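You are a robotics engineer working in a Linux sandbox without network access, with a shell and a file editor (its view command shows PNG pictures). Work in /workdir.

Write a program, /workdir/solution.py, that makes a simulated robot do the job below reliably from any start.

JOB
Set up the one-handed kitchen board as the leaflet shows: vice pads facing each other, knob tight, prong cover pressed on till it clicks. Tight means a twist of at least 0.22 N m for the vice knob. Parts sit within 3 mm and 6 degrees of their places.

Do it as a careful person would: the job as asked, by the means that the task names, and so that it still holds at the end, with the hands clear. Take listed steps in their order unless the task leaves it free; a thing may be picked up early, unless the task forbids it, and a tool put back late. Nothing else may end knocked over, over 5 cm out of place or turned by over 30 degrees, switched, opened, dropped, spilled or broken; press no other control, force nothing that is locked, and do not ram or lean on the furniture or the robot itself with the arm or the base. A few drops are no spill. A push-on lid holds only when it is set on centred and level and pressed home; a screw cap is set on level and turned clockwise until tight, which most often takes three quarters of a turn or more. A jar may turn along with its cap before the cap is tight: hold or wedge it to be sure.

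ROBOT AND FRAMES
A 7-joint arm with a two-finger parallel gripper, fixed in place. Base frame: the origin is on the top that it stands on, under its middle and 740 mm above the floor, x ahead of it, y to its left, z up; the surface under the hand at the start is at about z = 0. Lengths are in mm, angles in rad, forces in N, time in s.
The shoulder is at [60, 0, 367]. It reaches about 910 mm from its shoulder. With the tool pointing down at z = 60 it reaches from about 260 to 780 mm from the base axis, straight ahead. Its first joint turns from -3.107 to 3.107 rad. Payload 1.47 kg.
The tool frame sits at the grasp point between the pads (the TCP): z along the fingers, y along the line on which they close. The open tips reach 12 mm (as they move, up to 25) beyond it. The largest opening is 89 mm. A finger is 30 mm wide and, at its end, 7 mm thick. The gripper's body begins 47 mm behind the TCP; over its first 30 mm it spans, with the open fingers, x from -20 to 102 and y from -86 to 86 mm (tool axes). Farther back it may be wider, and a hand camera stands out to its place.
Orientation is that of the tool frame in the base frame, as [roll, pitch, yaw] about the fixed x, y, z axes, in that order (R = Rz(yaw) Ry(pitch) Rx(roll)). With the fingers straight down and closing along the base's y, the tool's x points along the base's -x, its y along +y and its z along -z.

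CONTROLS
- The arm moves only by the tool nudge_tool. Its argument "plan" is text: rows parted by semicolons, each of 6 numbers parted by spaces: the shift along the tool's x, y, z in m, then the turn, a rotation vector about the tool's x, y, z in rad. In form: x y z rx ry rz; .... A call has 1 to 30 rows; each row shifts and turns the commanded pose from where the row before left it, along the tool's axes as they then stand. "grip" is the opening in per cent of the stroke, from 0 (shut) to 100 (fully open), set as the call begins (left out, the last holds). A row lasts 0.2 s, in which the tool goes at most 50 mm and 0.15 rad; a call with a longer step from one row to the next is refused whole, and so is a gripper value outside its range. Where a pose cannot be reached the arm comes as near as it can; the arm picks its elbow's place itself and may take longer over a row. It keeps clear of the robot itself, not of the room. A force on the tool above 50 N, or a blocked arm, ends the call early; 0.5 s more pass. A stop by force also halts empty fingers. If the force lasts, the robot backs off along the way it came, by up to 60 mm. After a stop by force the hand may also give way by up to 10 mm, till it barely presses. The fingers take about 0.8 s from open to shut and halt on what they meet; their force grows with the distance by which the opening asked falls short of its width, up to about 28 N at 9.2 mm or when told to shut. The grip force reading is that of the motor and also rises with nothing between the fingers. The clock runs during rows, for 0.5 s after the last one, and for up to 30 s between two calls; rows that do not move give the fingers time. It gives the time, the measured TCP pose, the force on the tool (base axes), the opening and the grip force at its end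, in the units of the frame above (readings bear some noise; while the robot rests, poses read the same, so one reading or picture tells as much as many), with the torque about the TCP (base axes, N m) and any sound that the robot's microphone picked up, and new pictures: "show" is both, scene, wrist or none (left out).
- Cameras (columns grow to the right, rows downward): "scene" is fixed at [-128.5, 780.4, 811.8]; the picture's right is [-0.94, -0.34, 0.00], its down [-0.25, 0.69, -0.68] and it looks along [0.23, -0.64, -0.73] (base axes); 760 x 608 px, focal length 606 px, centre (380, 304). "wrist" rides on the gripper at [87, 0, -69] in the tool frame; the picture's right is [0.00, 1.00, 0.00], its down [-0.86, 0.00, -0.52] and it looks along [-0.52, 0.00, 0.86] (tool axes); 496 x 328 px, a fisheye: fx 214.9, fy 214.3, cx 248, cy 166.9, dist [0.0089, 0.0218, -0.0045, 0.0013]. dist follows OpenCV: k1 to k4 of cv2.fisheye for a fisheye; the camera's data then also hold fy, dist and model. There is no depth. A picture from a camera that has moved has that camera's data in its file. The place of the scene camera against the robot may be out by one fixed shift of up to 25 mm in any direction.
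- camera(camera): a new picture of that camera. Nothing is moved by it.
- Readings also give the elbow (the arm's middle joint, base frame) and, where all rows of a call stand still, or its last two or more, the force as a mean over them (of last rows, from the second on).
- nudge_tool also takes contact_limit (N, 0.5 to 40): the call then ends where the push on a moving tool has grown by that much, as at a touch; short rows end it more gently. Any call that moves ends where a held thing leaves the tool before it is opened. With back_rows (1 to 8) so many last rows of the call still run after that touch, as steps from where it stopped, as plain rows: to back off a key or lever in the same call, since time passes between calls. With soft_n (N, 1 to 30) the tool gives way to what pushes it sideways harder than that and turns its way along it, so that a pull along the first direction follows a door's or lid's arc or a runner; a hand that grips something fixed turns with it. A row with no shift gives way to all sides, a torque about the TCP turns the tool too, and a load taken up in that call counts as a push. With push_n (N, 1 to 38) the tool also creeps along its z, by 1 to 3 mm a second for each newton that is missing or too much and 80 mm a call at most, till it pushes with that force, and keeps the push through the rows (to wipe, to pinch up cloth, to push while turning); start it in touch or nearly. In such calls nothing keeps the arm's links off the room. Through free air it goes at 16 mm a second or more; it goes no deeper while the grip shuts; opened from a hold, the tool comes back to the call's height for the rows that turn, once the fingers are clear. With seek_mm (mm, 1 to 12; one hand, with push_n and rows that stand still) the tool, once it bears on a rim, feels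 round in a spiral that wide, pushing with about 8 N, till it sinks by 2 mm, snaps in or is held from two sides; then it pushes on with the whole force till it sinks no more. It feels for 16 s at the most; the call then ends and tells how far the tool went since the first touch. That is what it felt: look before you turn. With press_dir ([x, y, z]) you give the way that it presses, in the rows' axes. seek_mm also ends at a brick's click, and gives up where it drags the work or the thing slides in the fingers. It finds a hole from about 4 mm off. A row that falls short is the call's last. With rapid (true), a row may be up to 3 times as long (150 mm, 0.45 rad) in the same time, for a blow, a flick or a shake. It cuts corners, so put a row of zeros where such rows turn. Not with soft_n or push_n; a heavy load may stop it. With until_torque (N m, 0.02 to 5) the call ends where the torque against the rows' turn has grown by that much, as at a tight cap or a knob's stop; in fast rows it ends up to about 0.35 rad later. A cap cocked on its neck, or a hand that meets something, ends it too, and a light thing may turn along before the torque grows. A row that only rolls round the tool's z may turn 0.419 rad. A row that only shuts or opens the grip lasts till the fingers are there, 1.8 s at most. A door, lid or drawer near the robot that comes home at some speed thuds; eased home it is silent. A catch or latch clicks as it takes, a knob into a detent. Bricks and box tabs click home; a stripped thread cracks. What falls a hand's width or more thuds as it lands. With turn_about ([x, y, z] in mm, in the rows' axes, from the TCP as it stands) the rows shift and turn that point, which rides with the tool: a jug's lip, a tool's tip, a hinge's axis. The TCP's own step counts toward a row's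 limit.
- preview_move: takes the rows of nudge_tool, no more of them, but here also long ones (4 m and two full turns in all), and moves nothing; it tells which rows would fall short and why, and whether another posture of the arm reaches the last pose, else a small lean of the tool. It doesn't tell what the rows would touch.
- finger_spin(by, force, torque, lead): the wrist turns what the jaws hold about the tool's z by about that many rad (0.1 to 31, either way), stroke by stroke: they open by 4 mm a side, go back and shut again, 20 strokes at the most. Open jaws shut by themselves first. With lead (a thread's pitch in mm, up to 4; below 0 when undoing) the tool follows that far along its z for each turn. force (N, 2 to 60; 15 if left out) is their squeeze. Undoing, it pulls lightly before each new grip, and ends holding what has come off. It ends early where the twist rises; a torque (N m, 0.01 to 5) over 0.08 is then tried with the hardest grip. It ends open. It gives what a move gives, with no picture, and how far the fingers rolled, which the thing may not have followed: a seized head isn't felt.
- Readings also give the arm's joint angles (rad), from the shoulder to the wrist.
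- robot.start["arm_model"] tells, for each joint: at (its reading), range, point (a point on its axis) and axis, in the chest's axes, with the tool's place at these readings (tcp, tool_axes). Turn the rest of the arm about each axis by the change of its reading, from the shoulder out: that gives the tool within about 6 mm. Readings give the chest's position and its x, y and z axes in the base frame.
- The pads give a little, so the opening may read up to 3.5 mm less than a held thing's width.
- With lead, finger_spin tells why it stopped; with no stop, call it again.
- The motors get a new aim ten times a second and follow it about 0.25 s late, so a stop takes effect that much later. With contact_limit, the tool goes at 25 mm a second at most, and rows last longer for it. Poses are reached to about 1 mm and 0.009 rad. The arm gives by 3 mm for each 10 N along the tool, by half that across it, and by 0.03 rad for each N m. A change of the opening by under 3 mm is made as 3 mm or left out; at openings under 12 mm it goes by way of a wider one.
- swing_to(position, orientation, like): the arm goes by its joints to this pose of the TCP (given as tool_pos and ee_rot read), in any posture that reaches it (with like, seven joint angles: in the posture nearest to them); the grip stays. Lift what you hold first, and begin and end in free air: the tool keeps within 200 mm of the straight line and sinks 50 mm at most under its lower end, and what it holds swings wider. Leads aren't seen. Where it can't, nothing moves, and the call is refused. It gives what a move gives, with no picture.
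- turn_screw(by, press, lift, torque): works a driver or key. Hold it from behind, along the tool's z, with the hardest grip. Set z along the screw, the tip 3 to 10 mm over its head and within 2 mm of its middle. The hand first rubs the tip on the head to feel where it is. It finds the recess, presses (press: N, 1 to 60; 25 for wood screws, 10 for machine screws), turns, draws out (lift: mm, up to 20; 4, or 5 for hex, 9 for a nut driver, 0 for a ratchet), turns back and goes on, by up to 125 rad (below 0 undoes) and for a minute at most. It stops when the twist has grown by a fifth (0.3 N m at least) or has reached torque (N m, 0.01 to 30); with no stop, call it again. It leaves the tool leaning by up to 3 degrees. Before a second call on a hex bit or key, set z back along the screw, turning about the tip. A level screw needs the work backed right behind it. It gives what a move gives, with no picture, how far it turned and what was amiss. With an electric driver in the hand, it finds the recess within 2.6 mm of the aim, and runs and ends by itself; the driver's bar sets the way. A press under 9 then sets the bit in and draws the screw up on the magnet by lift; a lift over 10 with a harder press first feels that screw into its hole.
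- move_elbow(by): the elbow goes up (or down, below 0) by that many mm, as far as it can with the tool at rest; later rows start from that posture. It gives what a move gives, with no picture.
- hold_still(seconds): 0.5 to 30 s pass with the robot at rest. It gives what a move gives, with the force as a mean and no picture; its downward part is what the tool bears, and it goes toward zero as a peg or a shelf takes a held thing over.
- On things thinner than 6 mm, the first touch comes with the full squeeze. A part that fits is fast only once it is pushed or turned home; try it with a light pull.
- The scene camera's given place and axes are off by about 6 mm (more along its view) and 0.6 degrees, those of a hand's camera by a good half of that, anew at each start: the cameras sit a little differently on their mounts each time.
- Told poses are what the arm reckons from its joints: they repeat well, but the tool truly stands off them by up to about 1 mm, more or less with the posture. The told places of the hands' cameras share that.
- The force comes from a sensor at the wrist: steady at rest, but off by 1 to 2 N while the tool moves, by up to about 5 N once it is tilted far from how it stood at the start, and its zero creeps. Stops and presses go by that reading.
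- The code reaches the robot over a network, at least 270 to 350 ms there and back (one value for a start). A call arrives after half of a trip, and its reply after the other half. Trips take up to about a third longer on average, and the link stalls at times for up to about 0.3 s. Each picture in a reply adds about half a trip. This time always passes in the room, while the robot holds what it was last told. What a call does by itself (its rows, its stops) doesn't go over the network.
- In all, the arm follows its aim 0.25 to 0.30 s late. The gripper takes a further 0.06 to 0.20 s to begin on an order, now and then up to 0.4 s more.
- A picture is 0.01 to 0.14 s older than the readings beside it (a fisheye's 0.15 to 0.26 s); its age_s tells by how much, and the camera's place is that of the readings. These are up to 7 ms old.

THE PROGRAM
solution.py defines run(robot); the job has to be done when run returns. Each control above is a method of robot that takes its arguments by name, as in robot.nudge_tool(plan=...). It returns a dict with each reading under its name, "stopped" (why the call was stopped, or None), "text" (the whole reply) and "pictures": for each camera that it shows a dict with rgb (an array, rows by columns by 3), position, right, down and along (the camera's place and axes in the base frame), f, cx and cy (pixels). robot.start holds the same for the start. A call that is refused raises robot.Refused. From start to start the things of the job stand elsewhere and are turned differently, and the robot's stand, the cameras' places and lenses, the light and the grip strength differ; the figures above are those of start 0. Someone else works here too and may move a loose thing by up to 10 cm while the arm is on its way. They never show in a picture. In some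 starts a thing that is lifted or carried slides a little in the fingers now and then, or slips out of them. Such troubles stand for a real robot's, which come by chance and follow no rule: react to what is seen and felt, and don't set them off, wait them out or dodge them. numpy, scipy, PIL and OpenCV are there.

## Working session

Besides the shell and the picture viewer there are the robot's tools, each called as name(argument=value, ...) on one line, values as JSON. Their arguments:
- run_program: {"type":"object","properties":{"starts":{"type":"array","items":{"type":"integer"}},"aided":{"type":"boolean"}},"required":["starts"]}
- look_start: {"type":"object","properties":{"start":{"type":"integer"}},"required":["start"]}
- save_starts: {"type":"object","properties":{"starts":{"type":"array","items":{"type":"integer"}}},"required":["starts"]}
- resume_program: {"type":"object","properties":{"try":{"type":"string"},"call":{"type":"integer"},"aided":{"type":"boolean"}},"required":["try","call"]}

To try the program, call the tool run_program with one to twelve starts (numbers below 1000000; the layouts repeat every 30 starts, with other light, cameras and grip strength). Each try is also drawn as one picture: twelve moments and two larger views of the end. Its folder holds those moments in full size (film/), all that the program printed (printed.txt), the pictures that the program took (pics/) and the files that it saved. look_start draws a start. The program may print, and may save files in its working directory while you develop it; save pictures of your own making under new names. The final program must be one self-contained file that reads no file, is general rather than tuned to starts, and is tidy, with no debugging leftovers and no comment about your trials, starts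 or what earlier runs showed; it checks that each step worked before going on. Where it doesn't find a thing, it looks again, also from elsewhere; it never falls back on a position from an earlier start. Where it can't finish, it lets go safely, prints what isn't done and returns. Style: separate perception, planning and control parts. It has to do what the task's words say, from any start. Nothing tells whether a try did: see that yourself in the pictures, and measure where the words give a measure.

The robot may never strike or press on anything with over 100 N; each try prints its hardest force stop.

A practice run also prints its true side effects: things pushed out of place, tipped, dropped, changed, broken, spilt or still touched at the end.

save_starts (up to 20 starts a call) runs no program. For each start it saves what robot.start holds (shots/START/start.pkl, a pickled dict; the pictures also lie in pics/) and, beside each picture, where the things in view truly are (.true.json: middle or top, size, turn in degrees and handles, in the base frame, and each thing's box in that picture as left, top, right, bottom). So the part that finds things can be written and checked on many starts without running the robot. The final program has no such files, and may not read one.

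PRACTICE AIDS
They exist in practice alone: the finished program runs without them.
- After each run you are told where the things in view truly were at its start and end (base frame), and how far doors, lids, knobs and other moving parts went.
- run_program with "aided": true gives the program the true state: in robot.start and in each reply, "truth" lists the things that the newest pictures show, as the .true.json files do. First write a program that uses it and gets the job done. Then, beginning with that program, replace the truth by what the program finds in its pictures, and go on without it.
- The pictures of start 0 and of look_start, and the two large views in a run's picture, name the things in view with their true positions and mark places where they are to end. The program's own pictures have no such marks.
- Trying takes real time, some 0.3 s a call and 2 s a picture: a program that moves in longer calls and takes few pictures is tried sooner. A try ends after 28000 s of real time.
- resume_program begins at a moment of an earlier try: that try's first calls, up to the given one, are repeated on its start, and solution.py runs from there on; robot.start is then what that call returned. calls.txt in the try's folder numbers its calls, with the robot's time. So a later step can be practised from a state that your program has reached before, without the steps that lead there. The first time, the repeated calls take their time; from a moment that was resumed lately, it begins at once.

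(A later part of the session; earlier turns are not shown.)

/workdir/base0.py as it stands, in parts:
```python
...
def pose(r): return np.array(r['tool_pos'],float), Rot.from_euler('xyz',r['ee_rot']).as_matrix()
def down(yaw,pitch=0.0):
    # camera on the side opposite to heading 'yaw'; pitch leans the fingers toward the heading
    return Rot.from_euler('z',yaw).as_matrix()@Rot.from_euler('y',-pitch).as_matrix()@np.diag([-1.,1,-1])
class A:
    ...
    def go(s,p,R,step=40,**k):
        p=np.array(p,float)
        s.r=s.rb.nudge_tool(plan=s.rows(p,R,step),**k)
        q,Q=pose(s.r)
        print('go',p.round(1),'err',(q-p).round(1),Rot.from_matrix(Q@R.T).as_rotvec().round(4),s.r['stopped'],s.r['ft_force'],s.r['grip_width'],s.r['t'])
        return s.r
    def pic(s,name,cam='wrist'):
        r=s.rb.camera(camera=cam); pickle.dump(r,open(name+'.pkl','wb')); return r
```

View /workdir/v/a.png

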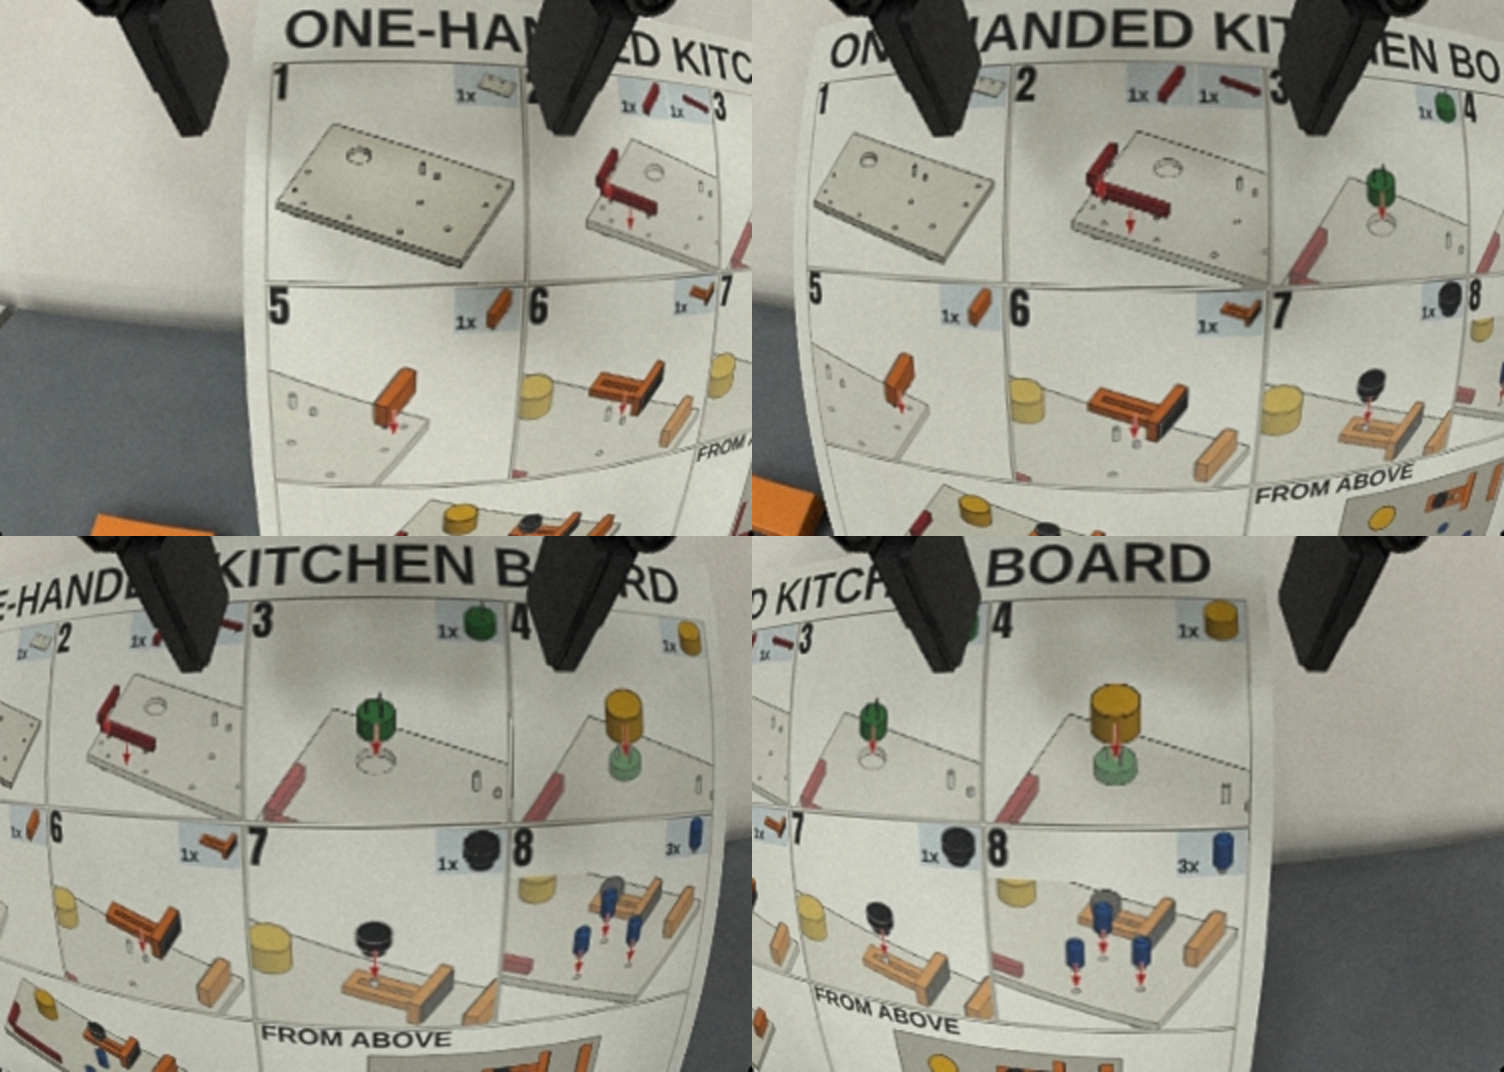

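View /workdir/v/b.png

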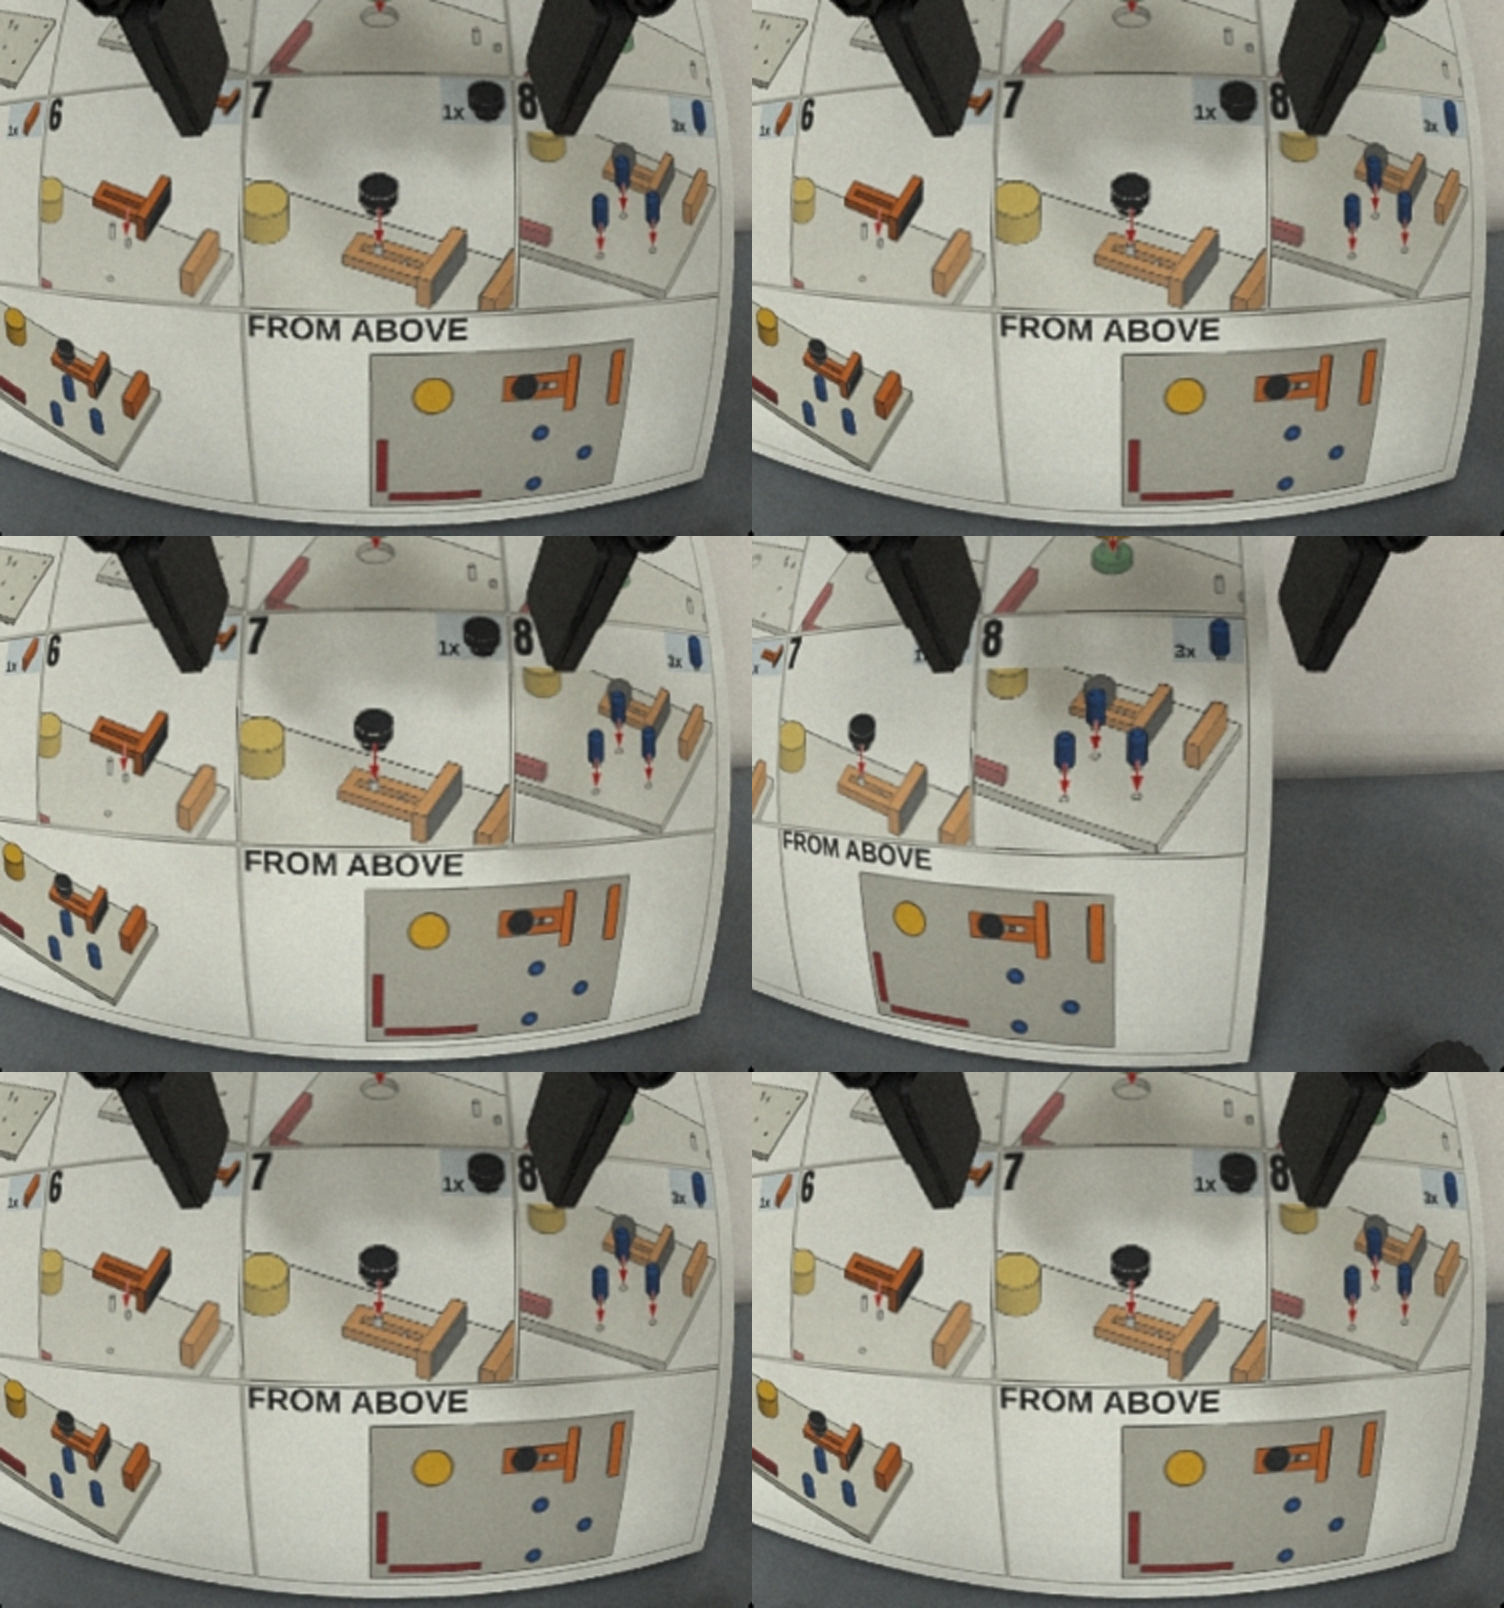

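View /workdir/runs/004_start0/film.png

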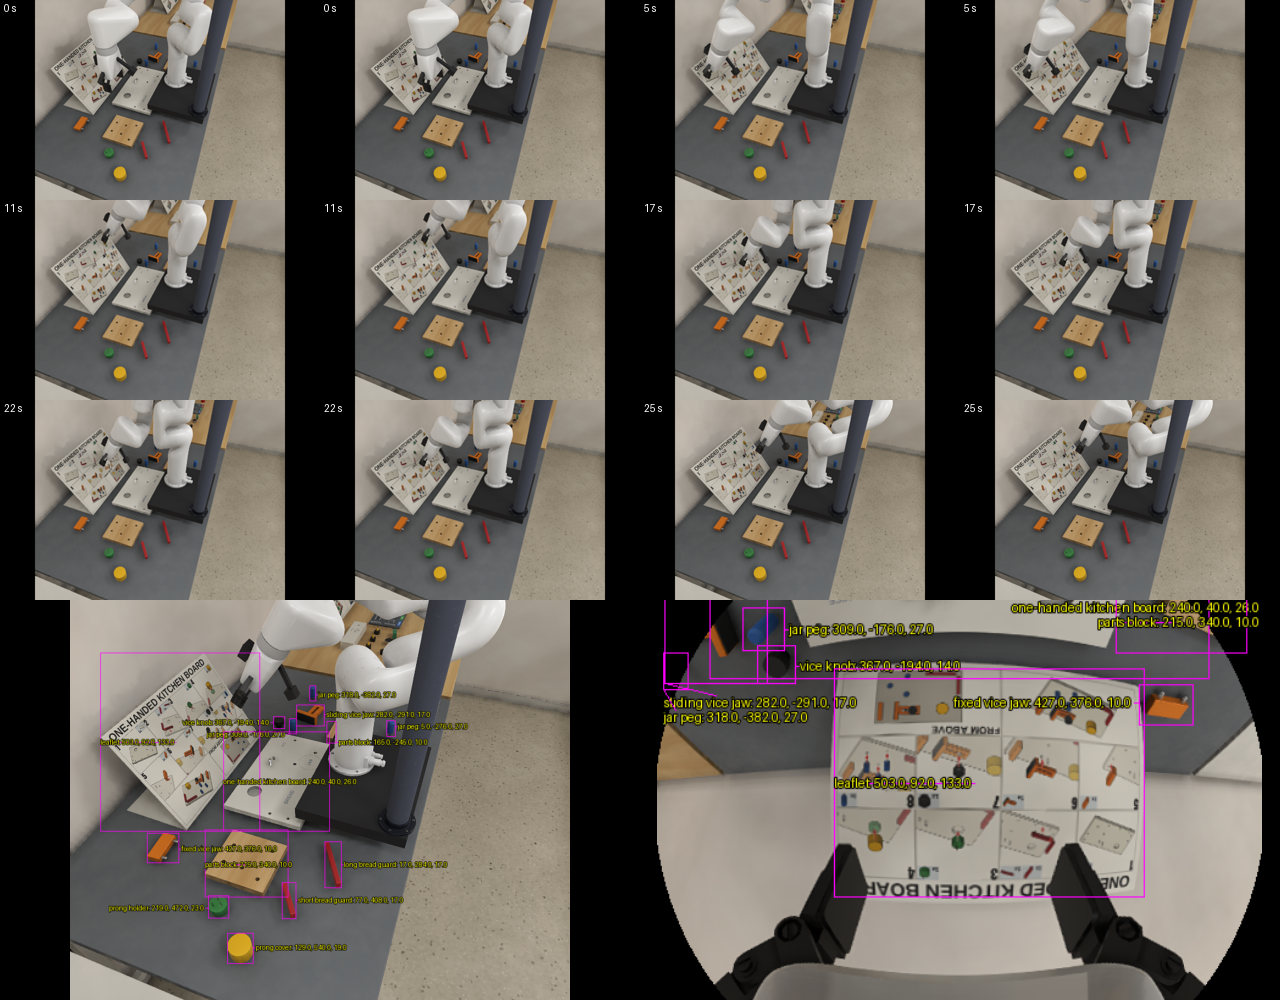

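```bash
cd /workdir; cat > util.py <<'E'
import numpy as np, cv2, pickle, json
def proj(c,P):
    P=np.asarray(P,float)-c['position']
    x,y,z=P@c['right'],P@c['down'],P@c['along']
    if c.get('model')=='fisheye':
        r=np.hypot(x,y); th=np.arctan2(r,z); k=c['dist']; t2=th*th
        d=th*(1+t2*(k[0]+t2*(k[1]+t2*(k[2]+t2*k[3]))))/np.maximum(r,1e-9)
        return np.stack([c['cx']+c['f']*x*d,c['cy']+c['fy']*y*d],-1)
    return np.stack([c['cx']+c['f']*x/z,c['cy']+c['f']*y/z],-1)
def rect(c,o,u,v,w,h,s=1.0,interp=cv2.INTER_CUBIC):
    i,j=np.meshgrid(np.arange(int(w*s))/s,np.arange(int(h*s))/s)
    P=np.asarray(o,float)+i[...,None]*np.asarray(u,float)+j[...,None]*np.asarray(v,float)
    m=proj(c,P).astype(np.float32)
    return cv2.remap(c['rgb'],m[...,0],m[...,1],interp)[...,::-1].copy()
def grid(im,s,step,x0,y0,dx=1,dy=1,col=(0,255,255)):
    o=im.copy()
    for k in range(0,int(im.shape[1]/s)+1,step):
        cv2.line(o,(int(k*s),0),(int(k*s),im.shape[0]),col,1)
    for k in range(0,int(im.shape[0]/s)+1,step):
        cv2.line(o,(0,int(k*s)),(im.shape[1],int(k*s)),col,1)
    o=cv2.addWeighted(o,.3,im,.7,0)
    for k in range(0,int(im.shape[1]/s)+1,step): cv2.putText(o,str(x0+dx*k),(int(k*s)+2,12),0,.35,col)
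    for k in range(0,int(im.shape[0]/s)+1,step): cv2.putText(o,str(y0+dy*k),(2,int(k*s)+12),0,.35,col)
    return o
def L(p): return pickle.load(open(p,'rb'))
E
python3 -c "
from util import *
ims=[]
for i in (4,7,5,8):
    c=L(f'shots/{i}/start.pkl')['pictures']['scene']
    ims.append(grid(rect(c,[250,250,100],[0,-1,0],[-1,0,0],500,500,.8),.8,50,250,250,-1,-1))
c=L('runs/004_start0/leaf4.pkl')['pictures']['wrist']
lean=np.radians(27);up=np.array([np.sin(lean),0,np.cos(lean)])
f=rect(c,np.array([407,60,0])+up*95,[-0.017,-1,0],-up,160,100,5)
cv2.imwrite('v/a.png',np.hstack([np.vstack([np.hstack(ims[:2]),np.hstack(ims[2:])]),np.vstack([f,np.zeros((300,800,3),np.uint8)])]))
"
```

```text
(no output)
```

View /workdir/v/a.png

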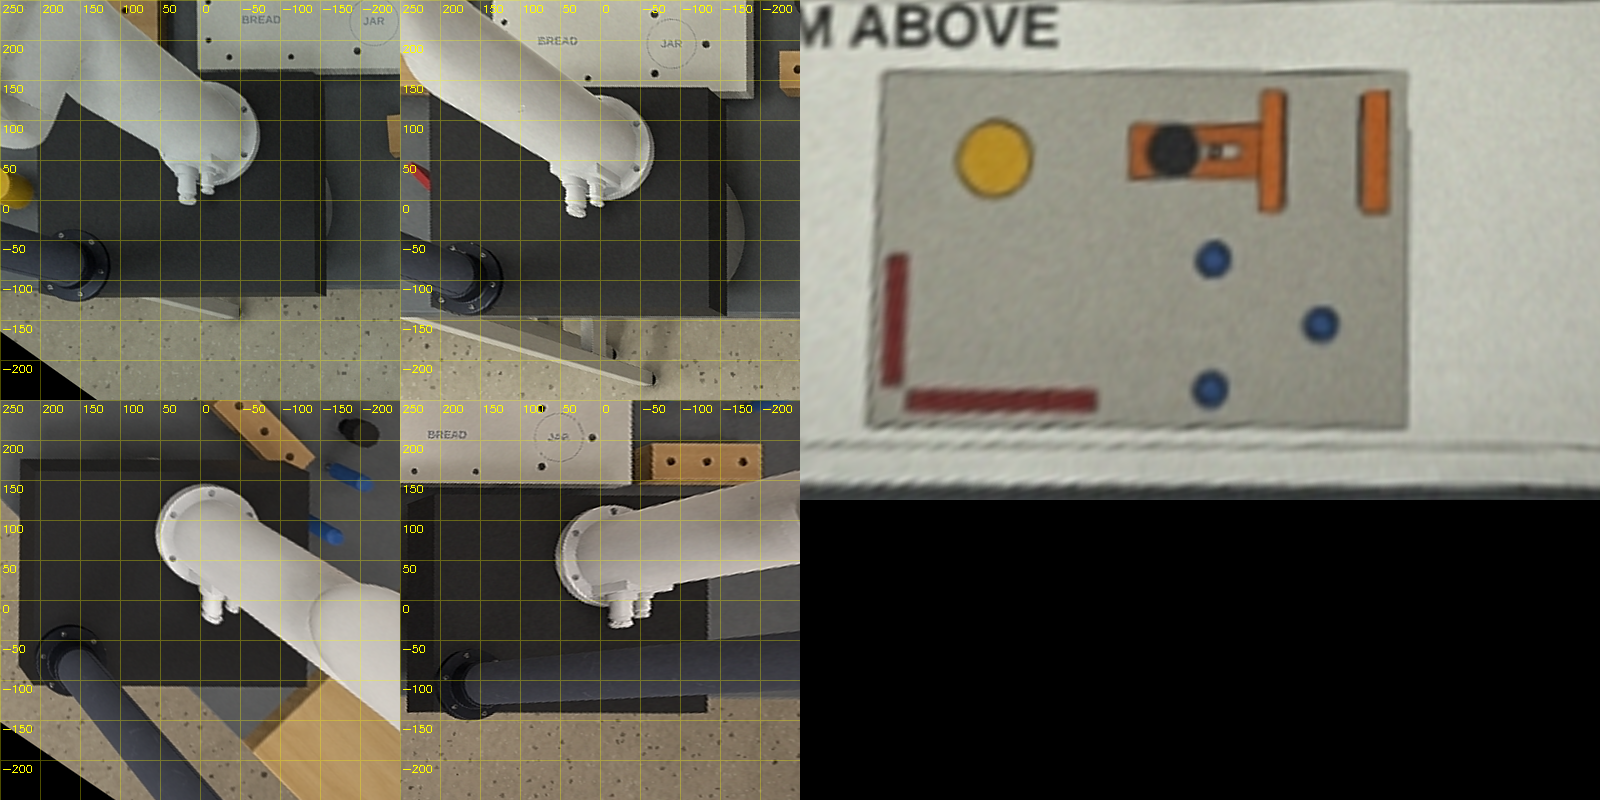

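```bash
cd /workdir; cat > kin0.py <<'E'
from util import *
from scipy.spatial.transform import Rotation as Rot
def zero(s):
    m=s['arm_model']; P=np.array(m['point'])+s['chest position']; Ax=np.array(m['axis']); q=np.array(m['at'])
    tcp=np.array(m['tcp'])+s['chest position']; T=np.array(m['tool_axes']).T
    for j in range(7):
        R=Rot.from_rotvec(-q[j]*Ax[j]/np.linalg.norm(Ax[j])).as_matrix()
        P[j+1:]=(P[j+1:]-P[j])@R.T+P[j]; Ax[j+1:]=Ax[j+1:]@R.T; tcp=R@(tcp-P[j])+P[j]; T=R@T
    return P,Ax,tcp,T
if __name__=='__main__':
    np.set_printoptions(suppress=True,precision=3,linewidth=150)
    for i in (0,5):
        P,Ax,tcp,T=zero(L(f'shots/{i}/start.pkl')); print(np.hstack([P,Ax]),tcp,T,sep='\n')
    for i in range(30):
        s=L(f'shots/{i}/start.pkl'); print(i,s['joint angles'],s['chest position'],s['pictures']['wrist']['f'],s['pictures']['wrist']['cx'],s['pictures']['wrist']['cy'],s['pictures']['wrist']['dist'],s['pictures']['wrist']['rgb'].shape,s['pictures']['scene']['rgb'].shape, list(s['pictures'])) if i%4==0 else 0
E
python3 kin0.py
cat base0.py > solution.py; cat >> solution.py <<'E'
def run(robot):
    a=A(robot)
    def pv(p,R):
        p0,R0=pose(a.r); rv=Rot.from_matrix(R0.T@R).as_rotvec()
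        r=robot.preview_move(plan=' '.join('%.6f'%v for v in [*(R0.T@(np.array(p)-p0)/1000),*rv]))
        print('PV',p,r['text']); return r
    a.go([300,290,200],down(np.pi/2)); a.pic('b0')
    a.go([300,290,200],down(np.pi*.9)); a.pic('b1')
    a.go([300,170,170],down(np.pi)); a.pic('b2'); print(a.r['text'])
    a.go([280,130,120],down(np.pi)); a.pic('b3'); print(a.r['text'])
    a.go([280,130,120],down(np.pi),grip=14,show='scene'); pickle.dump(a.r,open('g0.pkl','wb')); a.pic('b4')
    a.go([300,130,170],down(np.pi/2),grip=14,show='scene'); pickle.dump(a.r,open('g1.pkl','wb')); a.pic('b5')
    r=pv([146,130,60],down(np.pi/2)); print(r.keys())
    pv([196,130,60],down(np.pi/2))
    pv([196,180,60],down(np.pi/2))
    pv([146,180,60],down(np.pi/2))
    pv([146,180,60],down(np.pi/2,-.5))
    pv([146,180,60],down(np.pi/2,-.9))
    pv([146,180,60],down(-np.pi/2,.9))
    pv([146,180,60],down(-np.pi/2,.5))
    pv([146,180,60],down(-np.pi/2,0))
    pv([165,-20,80],down(-np.pi/2,0))
    pv([165,-20,80],down(-np.pi,0.5))
    pv([165,-20,80],down(-np.pi,0.8))
E
```

```text
[[  60.1      0.     367.2      0.       0.       1.   ]
 [  60.1      0.     367.2     -0.       1.       0.   ]
 [  60.123   -0.     660.216    0.       0.       1.   ]
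 [ 112.594   -0.019  660.261   -0.       1.       0.   ]
 [  35.066    0.001 1002.831    0.       0.       1.   ]
 [  35.066    0.001 1002.831    0.       1.       0.   ]
 [ -40.906   -0.044 1099.783   -0.      -0.       1.   ]]
[ -40.933   -0.109 1249.584]
[[-1. -0. -0.]
 [ 0. -1. -0.]
 [-0. -0.  1.]]
[[  59.8      0.     367.2      0.       0.       1.   ]
 [  59.8      0.     367.2      0.       1.       0.   ]
 [  59.788    0.058  660.247   -0.       0.       1.   ]
 [ 112.236    0.009  660.215   -0.       1.       0.   ]
 [  34.648    0.032 1002.747   -0.      -0.       1.   ]
 [  34.648    0.032 1002.747   -0.       1.       0.   ]
 [ -41.312   -0.002 1099.72    -0.      -0.       1.   ]]
[ -41.332   -0.003 1249.52 ]
[[-1. -0. -0.]
 [ 0. -1. -0.]
 [-0. -0.  1.]]
0 [0.873, -0.363, 0.124, 2.55, 0.054, 0.953, -2.185] [0.1, 0.0, 367.2] 214.9 248.0 166.9 [ 0.009  0.022 -0.004  0.001] (328, 496, 3) (608, 760, 3) ['scene', 'wrist']
4 [1.178, -0.408, -0.614, 2.271, -0.246, 1.22, -2.452] [-0.0, -0.1, 366.9] 214.9 248.0 166.9 [ 0.009  0.022 -0.004  0.001] (328, 496, 3) (608, 760, 3) ['scene', 'wrist']
8 [0.136, 0.089, 0.354, 2.08, -0.038, 0.977, -2.63] [-0.1, -0.0, 366.9] 214.9 248.0 166.9 [ 0.009  0.022 -0.004  0.001] (328, 496, 3) (608, 760, 3) ['scene', 'wrist']
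12 [0.962, -0.74, -0.787, 2.414, -0.513, 1.333, -2.686] [0.1, 0.1, 367.1] 214.9 248.0 166.9 [ 0.009  0.022 -0.004  0.001] (328, 496, 3) (608, 760, 3) ['scene', 'wrist']
16 [1.461, -0.581, -1.253, 2.33, -0.625, 1.103, -2.562] [-0.1, 0.0, 367.0] 214.9 248.0 166.9 [ 0.009  0.022 -0.004  0.001] (328, 496, 3) (608, 760, 3) ['scene', 'wrist']
20 [1.031, -0.25, 0.103, 2.473, 0.031, 0.918, -2.028] [-0.0, 0.0, 367.1] 214.9 248.0 166.9 [ 0.009  0.022 -0.004  0.001] (328, 496, 3) (608, 760, 3) ['scene', 'wrist']
24 [0.641, -0.094, 0.106, 2.327, 0.012, 0.909, -2.403] [0.0, 0.1, 366.9] 214.9 248.0 166.9 [ 0.009  0.022 -0.004  0.001] (328, 496, 3) (608, 760, 3) ['scene', 'wrist']
28 [1.248, 0.016, 0.11, 2.04, -0.002, 1.086, -1.784] [-0.0, 0.1, 367.1] 214.9 248.0 166.9 [ 0.009  0.022 -0.004  0.001] (328, 496, 3) (608, 760, 3) ['scene', 'wrist']
```

run_program(starts=[0])

```text
start 0: the program ran to its end; ended at 18 s after 24 calls; force stops 0; side effects: none; picture: runs/005_start0/film.png
truly, at the start (base frame, mm): long bread guard middle [17.0, 284.0, 17.0], turned -58.0 degrees; short bread guard middle [77.0, 408.0, 17.0], turned -53.0 degrees; prong holder middle [219.0, 472.0, 23.0], turned -157.0 degrees; fixed vice jaw middle [427.0, 376.0, 10.0], turned 93.0 degrees; sliding vice jaw middle [282.0, -291.0, 17.0], turned 80.0 degrees; jar peg middle [318.0, -382.0, 27.0], turned -17.0 degrees; jar peg middle [5.0, -276.0, 27.0], turned -101.0 degrees; jar peg middle [309.0, -176.0, 27.0], turned 95.0 degrees; prong cover middle [129.0, 540.0, 19.0], turned 157.0 degrees; vice knob middle [367.0, -194.0, 14.0], turned 4.0 degrees; parts block middle [215.0, 340.0, 10.0], turned -90.0 degrees; one-handed kitchen board middle [240.0, 40.0, 26.0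], turned -90.0 degrees; leaflet middle [503.0, 92.0, 133.0], turned -91.0 degrees
truly, at the end (base frame, mm): long bread guard middle [17.0, 284.0, 17.0], turned -58.0 degrees; short bread guard middle [77.0, 408.0, 17.0], turned -53.0 degrees; prong holder middle [219.0, 472.0, 23.0], turned -157.0 degrees; fixed vice jaw middle [427.0, 376.0, 10.0], turned 93.0 degrees; sliding vice jaw middle [282.0, -291.0, 17.0], turned 80.0 degrees; jar peg middle [318.0, -382.0, 27.0], turned -17.0 degrees; jar peg middle [5.0, -276.0, 27.0], turned -101.0 degrees; jar peg middle [309.0, -176.0, 27.0], turned 95.0 degrees; prong cover middle [129.0, 540.0, 19.0], turned 157.0 degrees; vice knob middle [367.0, -194.0, 14.0], turned 4.0 degrees; parts block middle [215.0, 340.0, 10.0], turned -90.0 degrees; one-handed kitchen board middle [240.0, 40.0, 26.0], turned -90.0 degrees; leaflet middle [503.0, 92.0, 133.0], turned -91.0 degrees
-3.061]
elbow: [325.0, -81.0, 258.0]
out of reach, approached as far as the arm can: row 1 (row 1: joint 2, 7 at its end (1 is at the shoulder); short by 17.0 mm and 0.14 rad)
joints allow a turn about the tool's z of: [6.109, 0.0]
chest position: [0.1, 0.0, 367.2]
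chest axes: [[1.0, 0.0, 0.0], [0.0, 1.0, 0.0], [0.0, 0.0, 1.0]]
go [280. 130. 120.] err [ 17.8 156.8  79.4] [-0.0092 -0.0051 -1.37  ] None [0.0, -0.1, 0.2] 12.0 10.4
go [300. 130. 170.] err [-2.8 98.8 19. ] [-0.0088 -0.0041  0.1228] None [0.7, 0.0, -0.1] 12.0 12.4
PV [146, 130, 60] would fall short: row 1 (row 1: the arm would meet the robot's body; short by 32.0 mm and 0.017 rad; no clear posture reaches the last pose from here)
dict_keys(['stopped', 'text', 'would fall short', 'pictures'])
PV [196, 130, 60] every row is in reach
PV [196, 180, 60] every row is in reach
PV [146, 180, 60] would fall short: row 1 (row 1: the arm would meet the robot's body; short by 29.0 mm and 0.017 rad; no clear posture reaches the last pose from here)
PV [146, 180, 60] would fall short: row 1 (row 1: the arm would meet the robot's body; short by 33.0 mm and 0.087 rad; no clear posture reaches the last pose from here)
PV [146, 180, 60] would fall short: row 1 (row 1: the arm would meet the robot's body; short by 38.0 mm and 0.175 rad; no clear posture reaches the last pose from here)
PV [146, 180, 60] would fall short: row 1 (row 1: joint 2, 7 at its end (1 is at the shoulder); short by 204.0 mm and 3.019 rad; no clear posture reaches the last pose from here)
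PV [146, 180, 60] would fall short: row 1 (row 1: joint 2, 7 at its end (1 is at the shoulder); short by 204.0 mm and 3.019 rad; no clear posture reaches the last pose from here)
PV [146, 180, 60] would fall short: row 1 (row 1: joint 2, 7 at its end (1 is at the shoulder); short by 204.0 mm and 3.019 rad; no clear posture reaches the last pose from here)
PV [165, -20, 80] would fall short: row 1 (row 1: joint 2, 7 at its end (1 is at the shoulder); short by 302.0 mm and 3.019 rad; no clear posture reaches the last pose from here)
PV [165, -20, 80] would fall short: row 1 (row 1: joint 2, 7 at its end (1 is at the shoulder); short by 301.0 mm and 1.518 rad; another posture of the arm reaches the last pose)
PV [165, -20, 80] would fall short: row 1 (row 1: joint 2, 7 at its end (1 is at the shoulder); short by 301.0 mm and 1.623 rad; no clear posture reaches the last pose from here; it does with the tool turned by [0.0, -0.262, 0.0] rad about the base axes)
```

```bash
cd /workdir; head -40 runs/005_start0/printed.txt | cut -c1-200; python3 -c "
from util import *
d='runs/005_start0/'
ims=[cv2.resize(L(d+f'b{k}.pkl')['pictures']['wrist']['rgb'][...,::-1],(760,503)) for k in (0,5)]
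sc=[L(d+f'g{k}.pkl')['pictures']['scene']['rgb'][:400,:,::-1] for k in (0,1)]
cv2.imwrite('v/a.png',np.vstack([np.hstack(ims),np.hstack(sc)]))
"
```

```text
go [300. 290. 200.] err [ 0.2  0.3 -0.2] [ 0.002   0.0056 -0.0012] None [0.0, 0.0, -0.3] 88.7 3.2
go [300. 290. 200.] err [0.2 0.2 0.3] [ 1.0000e-04  7.9000e-03 -1.0768e+00] None [0.0, -0.1, 0.1] 88.7 5.0
go [300. 170. 170.] err [  0.  118.1  29.5] [-0.0047  0.0038 -1.372 ] None [0.1, 0.2, 0.1] 88.7 6.7
t: 6.7
tool_pos: [300.0, 288.1, 199.5]
ee_rot: [3.136, 0.0, -1.372]
ft_force: [0.1, 0.2, 0.1]
moment: [-0.03, 0.02, 0.0]
grip_width: 88.7
gripper_force: 0.0
joint angles: [2.648, -1.976, -1.196, 2.419, -1.574, 2.115, -3.063]
elbow: [326.9, -87.9, 269.1]
out of reach, approached as far as the arm can: row 1 (row 1: joint 7 at its end (1 is at the shoulder); short by 11.0 mm and 0.122 rad)
joints allow a turn about the tool's z of: [6.109, 0.0]
chest position: [0.1, 0.0, 367.2]
chest axes: [[1.0, 0.0, 0.0], [0.0, 1.0, 0.0], [0.0, 0.0, 1.0]]
go [280. 130. 120.] err [ 19.1 157.6  79.5] [-0.003   0.0025 -1.372 ] None [0.2, 0.2, 0.1] 88.7 8.3
t: 8.3
tool_pos: [299.1, 287.6, 199.5]
ee_rot: [3.138, 0.0, -1.372]
ft_force: [0.2, 0.2, 0.1]
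moment: [-0.02, 0.04, -0.01]
grip_width: 88.7
gripper_force: 0.0
joint angles: [2.669, -2.021, -1.175, 2.423, -1.595, 2.161, -3.061]
elbow: [325.0, -81.0, 258.0]
out of reach, approached as far as the arm can: row 1 (row 1: joint 2, 7 at its end (1 is at the shoulder); short by 17.0 mm and 0.14 rad)
joints allow a turn about the tool's z of: [6.109, 0.0]
chest position: [0.1, 0.0, 367.2]
chest axes: [[1.0, 0.0, 0.0], [0.0, 1.0, 0.0], [0.0, 0.0, 1.0]]
go [280. 130. 120.] err [ 17.8 156.8  79.4] [-0.0092 -0.0051 -1.37  ] None [0.0, -0.1, 0.2] 12.0 10.4
go [300. 130. 170.] err [-2.8 98.8 19. ] [-0.0088 -0.0041  0.1228] None [0.7, 0.0, -0.1] 12.0 12.4
PV [146, 130, 60] would fall short: row 1 (row 1: the arm would meet the robot's body; short by 32.0 mm and 0.017 rad; no clear posture reaches the last pose from here)
dict_keys(['stopped', 'text', 'would fall short', 'pictures'])
PV [196, 130, 60] every row is in reach
PV [196, 180, 60] every row is in reach
PV [146, 180, 60] would fall short: row 1 (row 1: the arm would meet the robot's body; short by 29.0 mm and 0.017 rad; no clear posture reaches the last pose from here)
PV [146, 180, 60] would fall short: row 1 (row 1: the arm would meet the robot's body; short by 33.0 mm and 0.087 rad; no clear posture reaches the last pose from here)
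PV [146, 180, 60] would fall short: row 1 (row 1: the arm would meet the robot's body; short by 38.0 mm and 0.175 rad; no clear posture reaches the last pose from here)
PV [146, 180, 60] would fall short: row 1 (row 1: joint 2, 7 at its end (1 is at the shoulder); short by 204.0 mm and 3.019 rad; no clear posture reaches the last pose from here)
```

View /workdir/v/a.png

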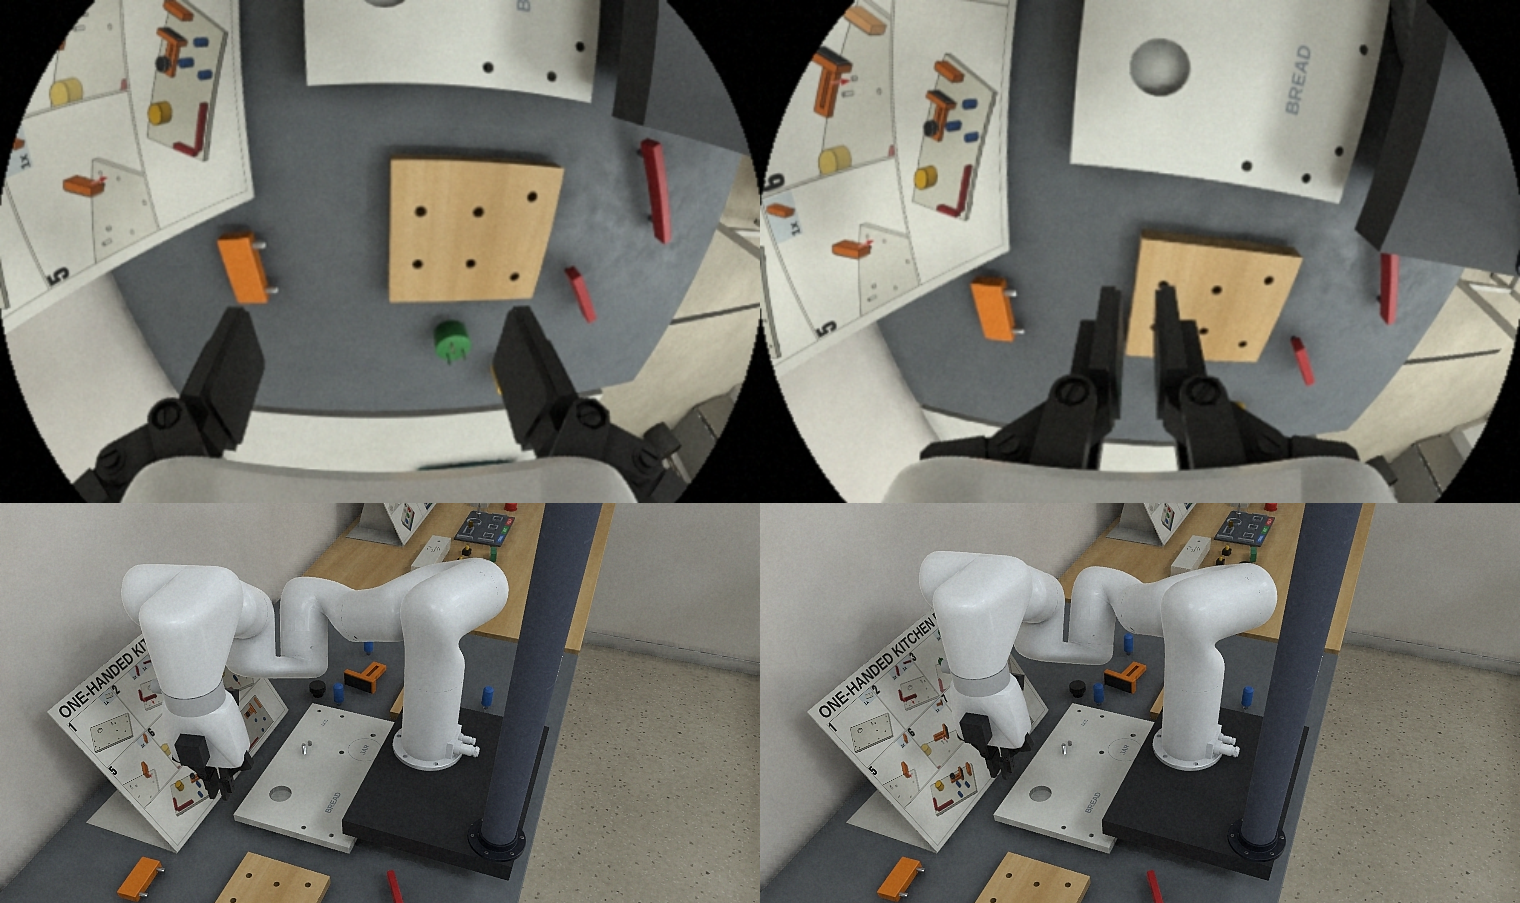

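```bash
cd /workdir; cat > base1.py <<'E'
import numpy as np, pickle, cv2
from scipy.spatial.transform import Rotation as Rot
np.set_printoptions(suppress=True,precision=3,linewidth=170)
def pose(r): return np.array(r['tool_pos'],float), Rot.from_euler('xyz',r['ee_rot']).as_matrix()
def rot(v): return Rot.from_rotvec(v).as_matrix()
def down(yaw,pitch=0.0,roll=0.0):
    return rot([0,0,yaw])@rot([roll,0,0])@rot([0,-pitch,0])@np.diag([-1.,1,-1])
class Kin:
    def __init__(s,start):
        m=start['arm_model']; c=np.array(start['chest position'])
        s.P=np.array(m['point'])+c; s.A=np.array(m['axis']); s.A/=np.linalg.norm(s.A,axis=1)[:,None]
        s.q0=np.array(m['at']); s.t=np.array(m['tcp'])+c; s.T=Rot.from_matrix(np.array(m['tool_axes']).T).as_matrix(); s.lim=np.array(m['range'])
    def fk(s,q):
        R=np.eye(3);t=np.zeros(3);P=[];A=[]
        for j in range(7):
            P.append(R@s.P[j]+t);A.append(R@s.A[j])
            Q=rot(s.A[j]*(q[j]-s.q0[j])); t=t+R@(s.P[j]-Q@s.P[j]); R=R@Q
        return R@s.t+t,R@s.T,np.array(P),np.array(A)
    def ik(s,p,R):
        w=p-R[:,2]*247; az=np.arctan2(w[1],w[0]-60)
        q=np.array([az,0.3,0,2.0,0,0.84,0.])
        _,Q,_,_=s.fk(q); x=Q.T@R[:,0]; q[6]=np.arctan2(x[1],x[0])
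        for it in range(100):
            t,Q,P,A=s.fk(q); e=np.r_[(p-t)/300,Rot.from_matrix(R@Q.T).as_rotvec()]
            if np.linalg.norm(e)<1e-4: break
            J=np.vstack([np.cross(A,t-P).T/300,A.T]); J[:,2]=0
            d=J.T@np.linalg.solve(J@J.T+1e-4*np.eye(6),e); q+=d*min(1,.3/abs(d).max())
        q[6]=(q[6]+np.pi)%(2*np.pi)-np.pi
        return q,np.linalg.norm(e)
class A:
    def __init__(s,robot): s.rb=robot; s.r=robot.start; s.n=0; s.k=Kin(robot.start) if 'arm_model' in robot.start else Kin(pickle.load(open('/workdir/shots/0/start.pkl','rb')))
    def rows(s,p,R,step=40,rs=0.14):
        p0,R0=pose(s.r); rv=Rot.from_matrix(R0.T@R).as_rotvec()
        n=int(max(1,np.ceil(np.linalg.norm(p-p0)/step),np.ceil(np.linalg.norm(rv)/rs)))
        out=[];Rc=R0
        for i in range(n):
            d=Rc.T@(p-p0)/n/1000
            out.append(' '.join('%.6f'%v for v in [*d,*(rv/n)])); Rc=Rc@Rot.from_rotvec(rv/n).as_matrix()
        return ';'.join(out)
    def log(s,n,p,R):
        q,Q=pose(s.r)
        ex=[l for l in s.r['text'].split('\n') if l.split(':')[0] not in ('t','tool_pos','ee_rot','ft_force','moment','grip_width','gripper_force','joint angles','elbow','chest position','chest axes')]
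        print(n,p.round(1),'err',(q-p).round(1),Rot.from_matrix(Q@R.T).as_rotvec().round(3),'F',s.r['ft_force'],'w',s.r['grip_width'],s.r['gripper_force'],'t',s.r['t'],'q',np.round(s.r['joint angles'],2),ex or '')
    def go(s,p,R=None,step=40,**k):
        p=np.array(p,float)
        if R is None: R=s.R
        s.R=R
        s.r=s.rb.nudge_tool(plan=s.rows(p,R,step),**k); s.log('go',p,R)
        return s.r
    def swing(s,p,R):
        p=np.array(p,float); q,e=s.k.ik(p,R); s.R=R
        s.r=s.rb.swing_to(position=list(p),orientation=list(Rot.from_matrix(R).as_euler('xyz')),like=list(q)); s.log('swing',p,R)
    def grip(s,g,**k):
        s.r=s.rb.nudge_tool(plan='0 0 0 0 0 0',grip=g,**k); s.log('grip',*pose(s.r))
    def pv(s,p,R):
        p0,R0=pose(s.r); rv=Rot.from_matrix(R0.T@R).as_rotvec()
        r=s.rb.preview_move(plan=' '.join('%.6f'%v for v in [*(R0.T@(np.array(p)-p0)/1000),*rv]))
        return r['text']
    def pic(s,name,cam='wrist'):
        r=s.rb.camera(camera=cam); pickle.dump(r,open(name+'.pkl','wb')); return r
E
cat base1.py > solution.py; cat >> solution.py <<'E'
def run(robot):
    a=A(robot); pi=np.pi
    a.swing([300,290,250],down(pi/2))
    a.swing([260,130,150],down(pi)); a.pic('b0')
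    a.go([260,130,100]); a.pic('b1')
    a.go([260,20,100]); a.pic('b2')
    a.go([260,-80,100]); a.pic('b3')
    a.go([260,-80,170]); a.pic('b4')
    a.go([260,20,170],down(pi*1.3)); a.pic('b5')
    a.go([260,60,100],down(pi*1.5)); a.pic('b6')
    a.go([260,-60,100],down(pi*1.5)); a.pic('b7')
    a.go([260,60,120],down(pi)); 
    a.go([280,100,120],down(pi*.5),grip=14); a.pic('b8')
    for z in (60,80,100,120):
        for roll in (0,.25,.5,.8):
            print(z,roll,a.pv([146,130,z],down(pi/2,0,roll))[-120:])
    a.go([280,160,120],grip=0); a.pic('b9')
    a.go([292,132,70]); 
    a.go([292,132,10],contact_limit=5)
    print([t for t in a.pic('c0','scene')['truth'] if 'board' in t['name']])
    p,R=pose(a.r)
    a.go(p+[0,0,3]); 
    a.go(p+[30,0,3],contact_limit=30)
    print([t for t in a.pic('c1','scene')['truth'] if 'board' in t['name']])
    a.go(p+[0,0,60]);a.pic('b10')
E
```

```text
(no output)
```

run_program(starts=[0], aided=true)

```text
start 0: the program ran to its end; ended at 50 s after 46 calls; force stops 0; side effects: none; picture: runs/006_start0/film.png
truly, at the start (base frame, mm): long bread guard middle [17.0, 284.0, 17.0], turned -58.0 degrees; short bread guard middle [77.0, 408.0, 17.0], turned -53.0 degrees; prong holder middle [219.0, 472.0, 23.0], turned -157.0 degrees; fixed vice jaw middle [427.0, 376.0, 10.0], turned 93.0 degrees; sliding vice jaw middle [282.0, -291.0, 17.0], turned 80.0 degrees; jar peg middle [318.0, -382.0, 27.0], turned -17.0 degrees; jar peg middle [5.0, -276.0, 27.0], turned -101.0 degrees; jar peg middle [309.0, -176.0, 27.0], turned 95.0 degrees; prong cover middle [129.0, 540.0, 19.0], turned 157.0 degrees; vice knob middle [367.0, -194.0, 14.0], turned 4.0 degrees; parts block middle [215.0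, 340.0, 10.0], turned -90.0 degrees; one-handed kitchen board middle [240.0, 40.0, 26.0], turned -90.0 degrees; leaflet middle [503.0, 92.0, 133.0], turned -91.0 degrees
truly, at the end (base frame, mm): long bread guard middle [17.0, 284.0, 17.0], turned -58.0 degrees; short bread guard middle [77.0, 408.0, 17.0], turned -53.0 degrees; prong holder middle [219.0, 472.0, 23.0], turned -157.0 degrees; fixed vice jaw middle [427.0, 376.0, 10.0], turned 93.0 degrees; sliding vice jaw middle [282.0, -291.0, 17.0], turned 80.0 degrees; jar peg middle [318.0, -382.0, 27.0], turned -17.0 degrees; jar peg middle [5.0, -276.0, 27.0], turned -101.0 degrees; jar peg middle [309.0, -176.0, 27.0], turned 95.0 degrees; prong cover middle [129.0, 540.0, 19.0], turned 157.0 degrees; vice knob middle [367.0, -194.0, 14.0], turned 4.0 degrees; one-handed kitchen board middle [250.0, 39.0, 26.0], turned -93.0 degrees; leaflet middle [503.0, 92.0, 133.0], turned -91.0 degrees; parts block middle [215.0, 340.0, 10.0], turned -90.0 degrees; parts block middle [165.0, -245.0, 10.0], turned -90.0 degrees
m here)
100 0.5 1: the arm would meet the robot's body; short by 20.0 mm and 0.07 rad; no clear posture reaches the last pose from here)
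100 0.8 : the arm would meet the robot's body; short by 20.0 mm and 0.122 rad; no clear posture reaches the last pose from here)
120 0  1: the arm would meet the robot's body; short by 58.0 mm and 0.0 rad; no clear posture reaches the last pose from here)
120 0.25 : the arm would meet the robot's body; short by 12.0 mm and 0.017 rad; no clear posture reaches the last pose from here)
120 0.5 : the arm would meet the robot's body; short by 14.0 mm and 0.052 rad; no clear posture reaches the last pose from here)
120 0.8 1: the arm would meet the robot's body; short by 6.0 mm and 0.035 rad; no clear posture reaches the last pose from here)
go [280. 160. 120.] err [-0.1  0.1  0. ] [ 0.004 -0.002 -0.   ] F [0.1, 0.1, 0.2] w 0.0 22.8 t 39.2 q [ 0.62 -0.15  0.02  2.95  0.01  0.33  2.19] ["joints allow a turn about the tool's z of: [0.873, -6.109]"]
go [292. 132.  70.] err [-0.6  0.   0.4] [-0.005  0.001 -0.   ] F [0.0, -0.4, -0.1] w 0.0 22.2 t 41.0 q [ 0.57  0.11 -0.05  2.94  0.01  0.09  2.09] ["joints allow a turn about the tool's z of: [1.92, -6.109]"]
go [292. 132.  10.] err [-0.6  0.1 30.4] [0.001 0.004 0.002] F [-0.3, -0.1, 1.1] w 0.0 23.1 t 43.4 q [ 0.51  0.28  0.02  2.91  0.04 -0.05  2.06] ["joints allow a turn about the tool's z of: [1.92, -6.109]", "stopped in row 2: the force on the tool changed by as much as was asked; the commanded pose now lies on the row's line, as far along as the tool got"]
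[{'name': 'one-handed kitchen board', 'centre': [240.0, 40.0, 26.0], 'size': [340.0, 220.0, 51.0], 'yaw': -90.0, 'tilt': 0, 'foot_top_z': [0.0, 51.0]}]
go [291.4 132.1  43.4] err [ 1.2  0.3 -0.7] [ 0.006 -0.006 -0.   ] F [0.1, 0.2, 0.1] w 0.0 23.0 t 45.0 q [ 0.51  0.27  0.01  2.92  0.04 -0.06  2.06] ["joints allow a turn about the tool's z of: [1.92, -6.109]"]
go [321.4 132.1  43.4] err [-4.9 -2.   0.5] [-0.009  0.009  0.002] F [-6.3, 0.0, 1.1] w 0.0 22.5 t 47.0 q [ 0.5   0.29 -0.02  2.84  0.03  0.02  2.02] ["joints allow a turn about the tool's z of: [1.92, -6.109]"]
[{'name': 'one-handed kitchen board', 'centre': [249.0, 38.0, 26.0], 'size': [340.0, 220.0, 51.0], 'yaw': -93.0, 'tilt': 0, 'foot_top_z': [0.0, 51.0]}]
go [291.4 132.1 100.4] err [ 4.   0.9 -0.2] [-0.    -0.015 -0.   ] F [0.2, -0.2, -0.1] w 0.0 22.5 t 48.8 q [ 0.59 -0.05 -0.09  2.96 -0.05  0.22  2.12] ["joints allow a turn about the tool's z of: [0.873, -5.236]"]
```

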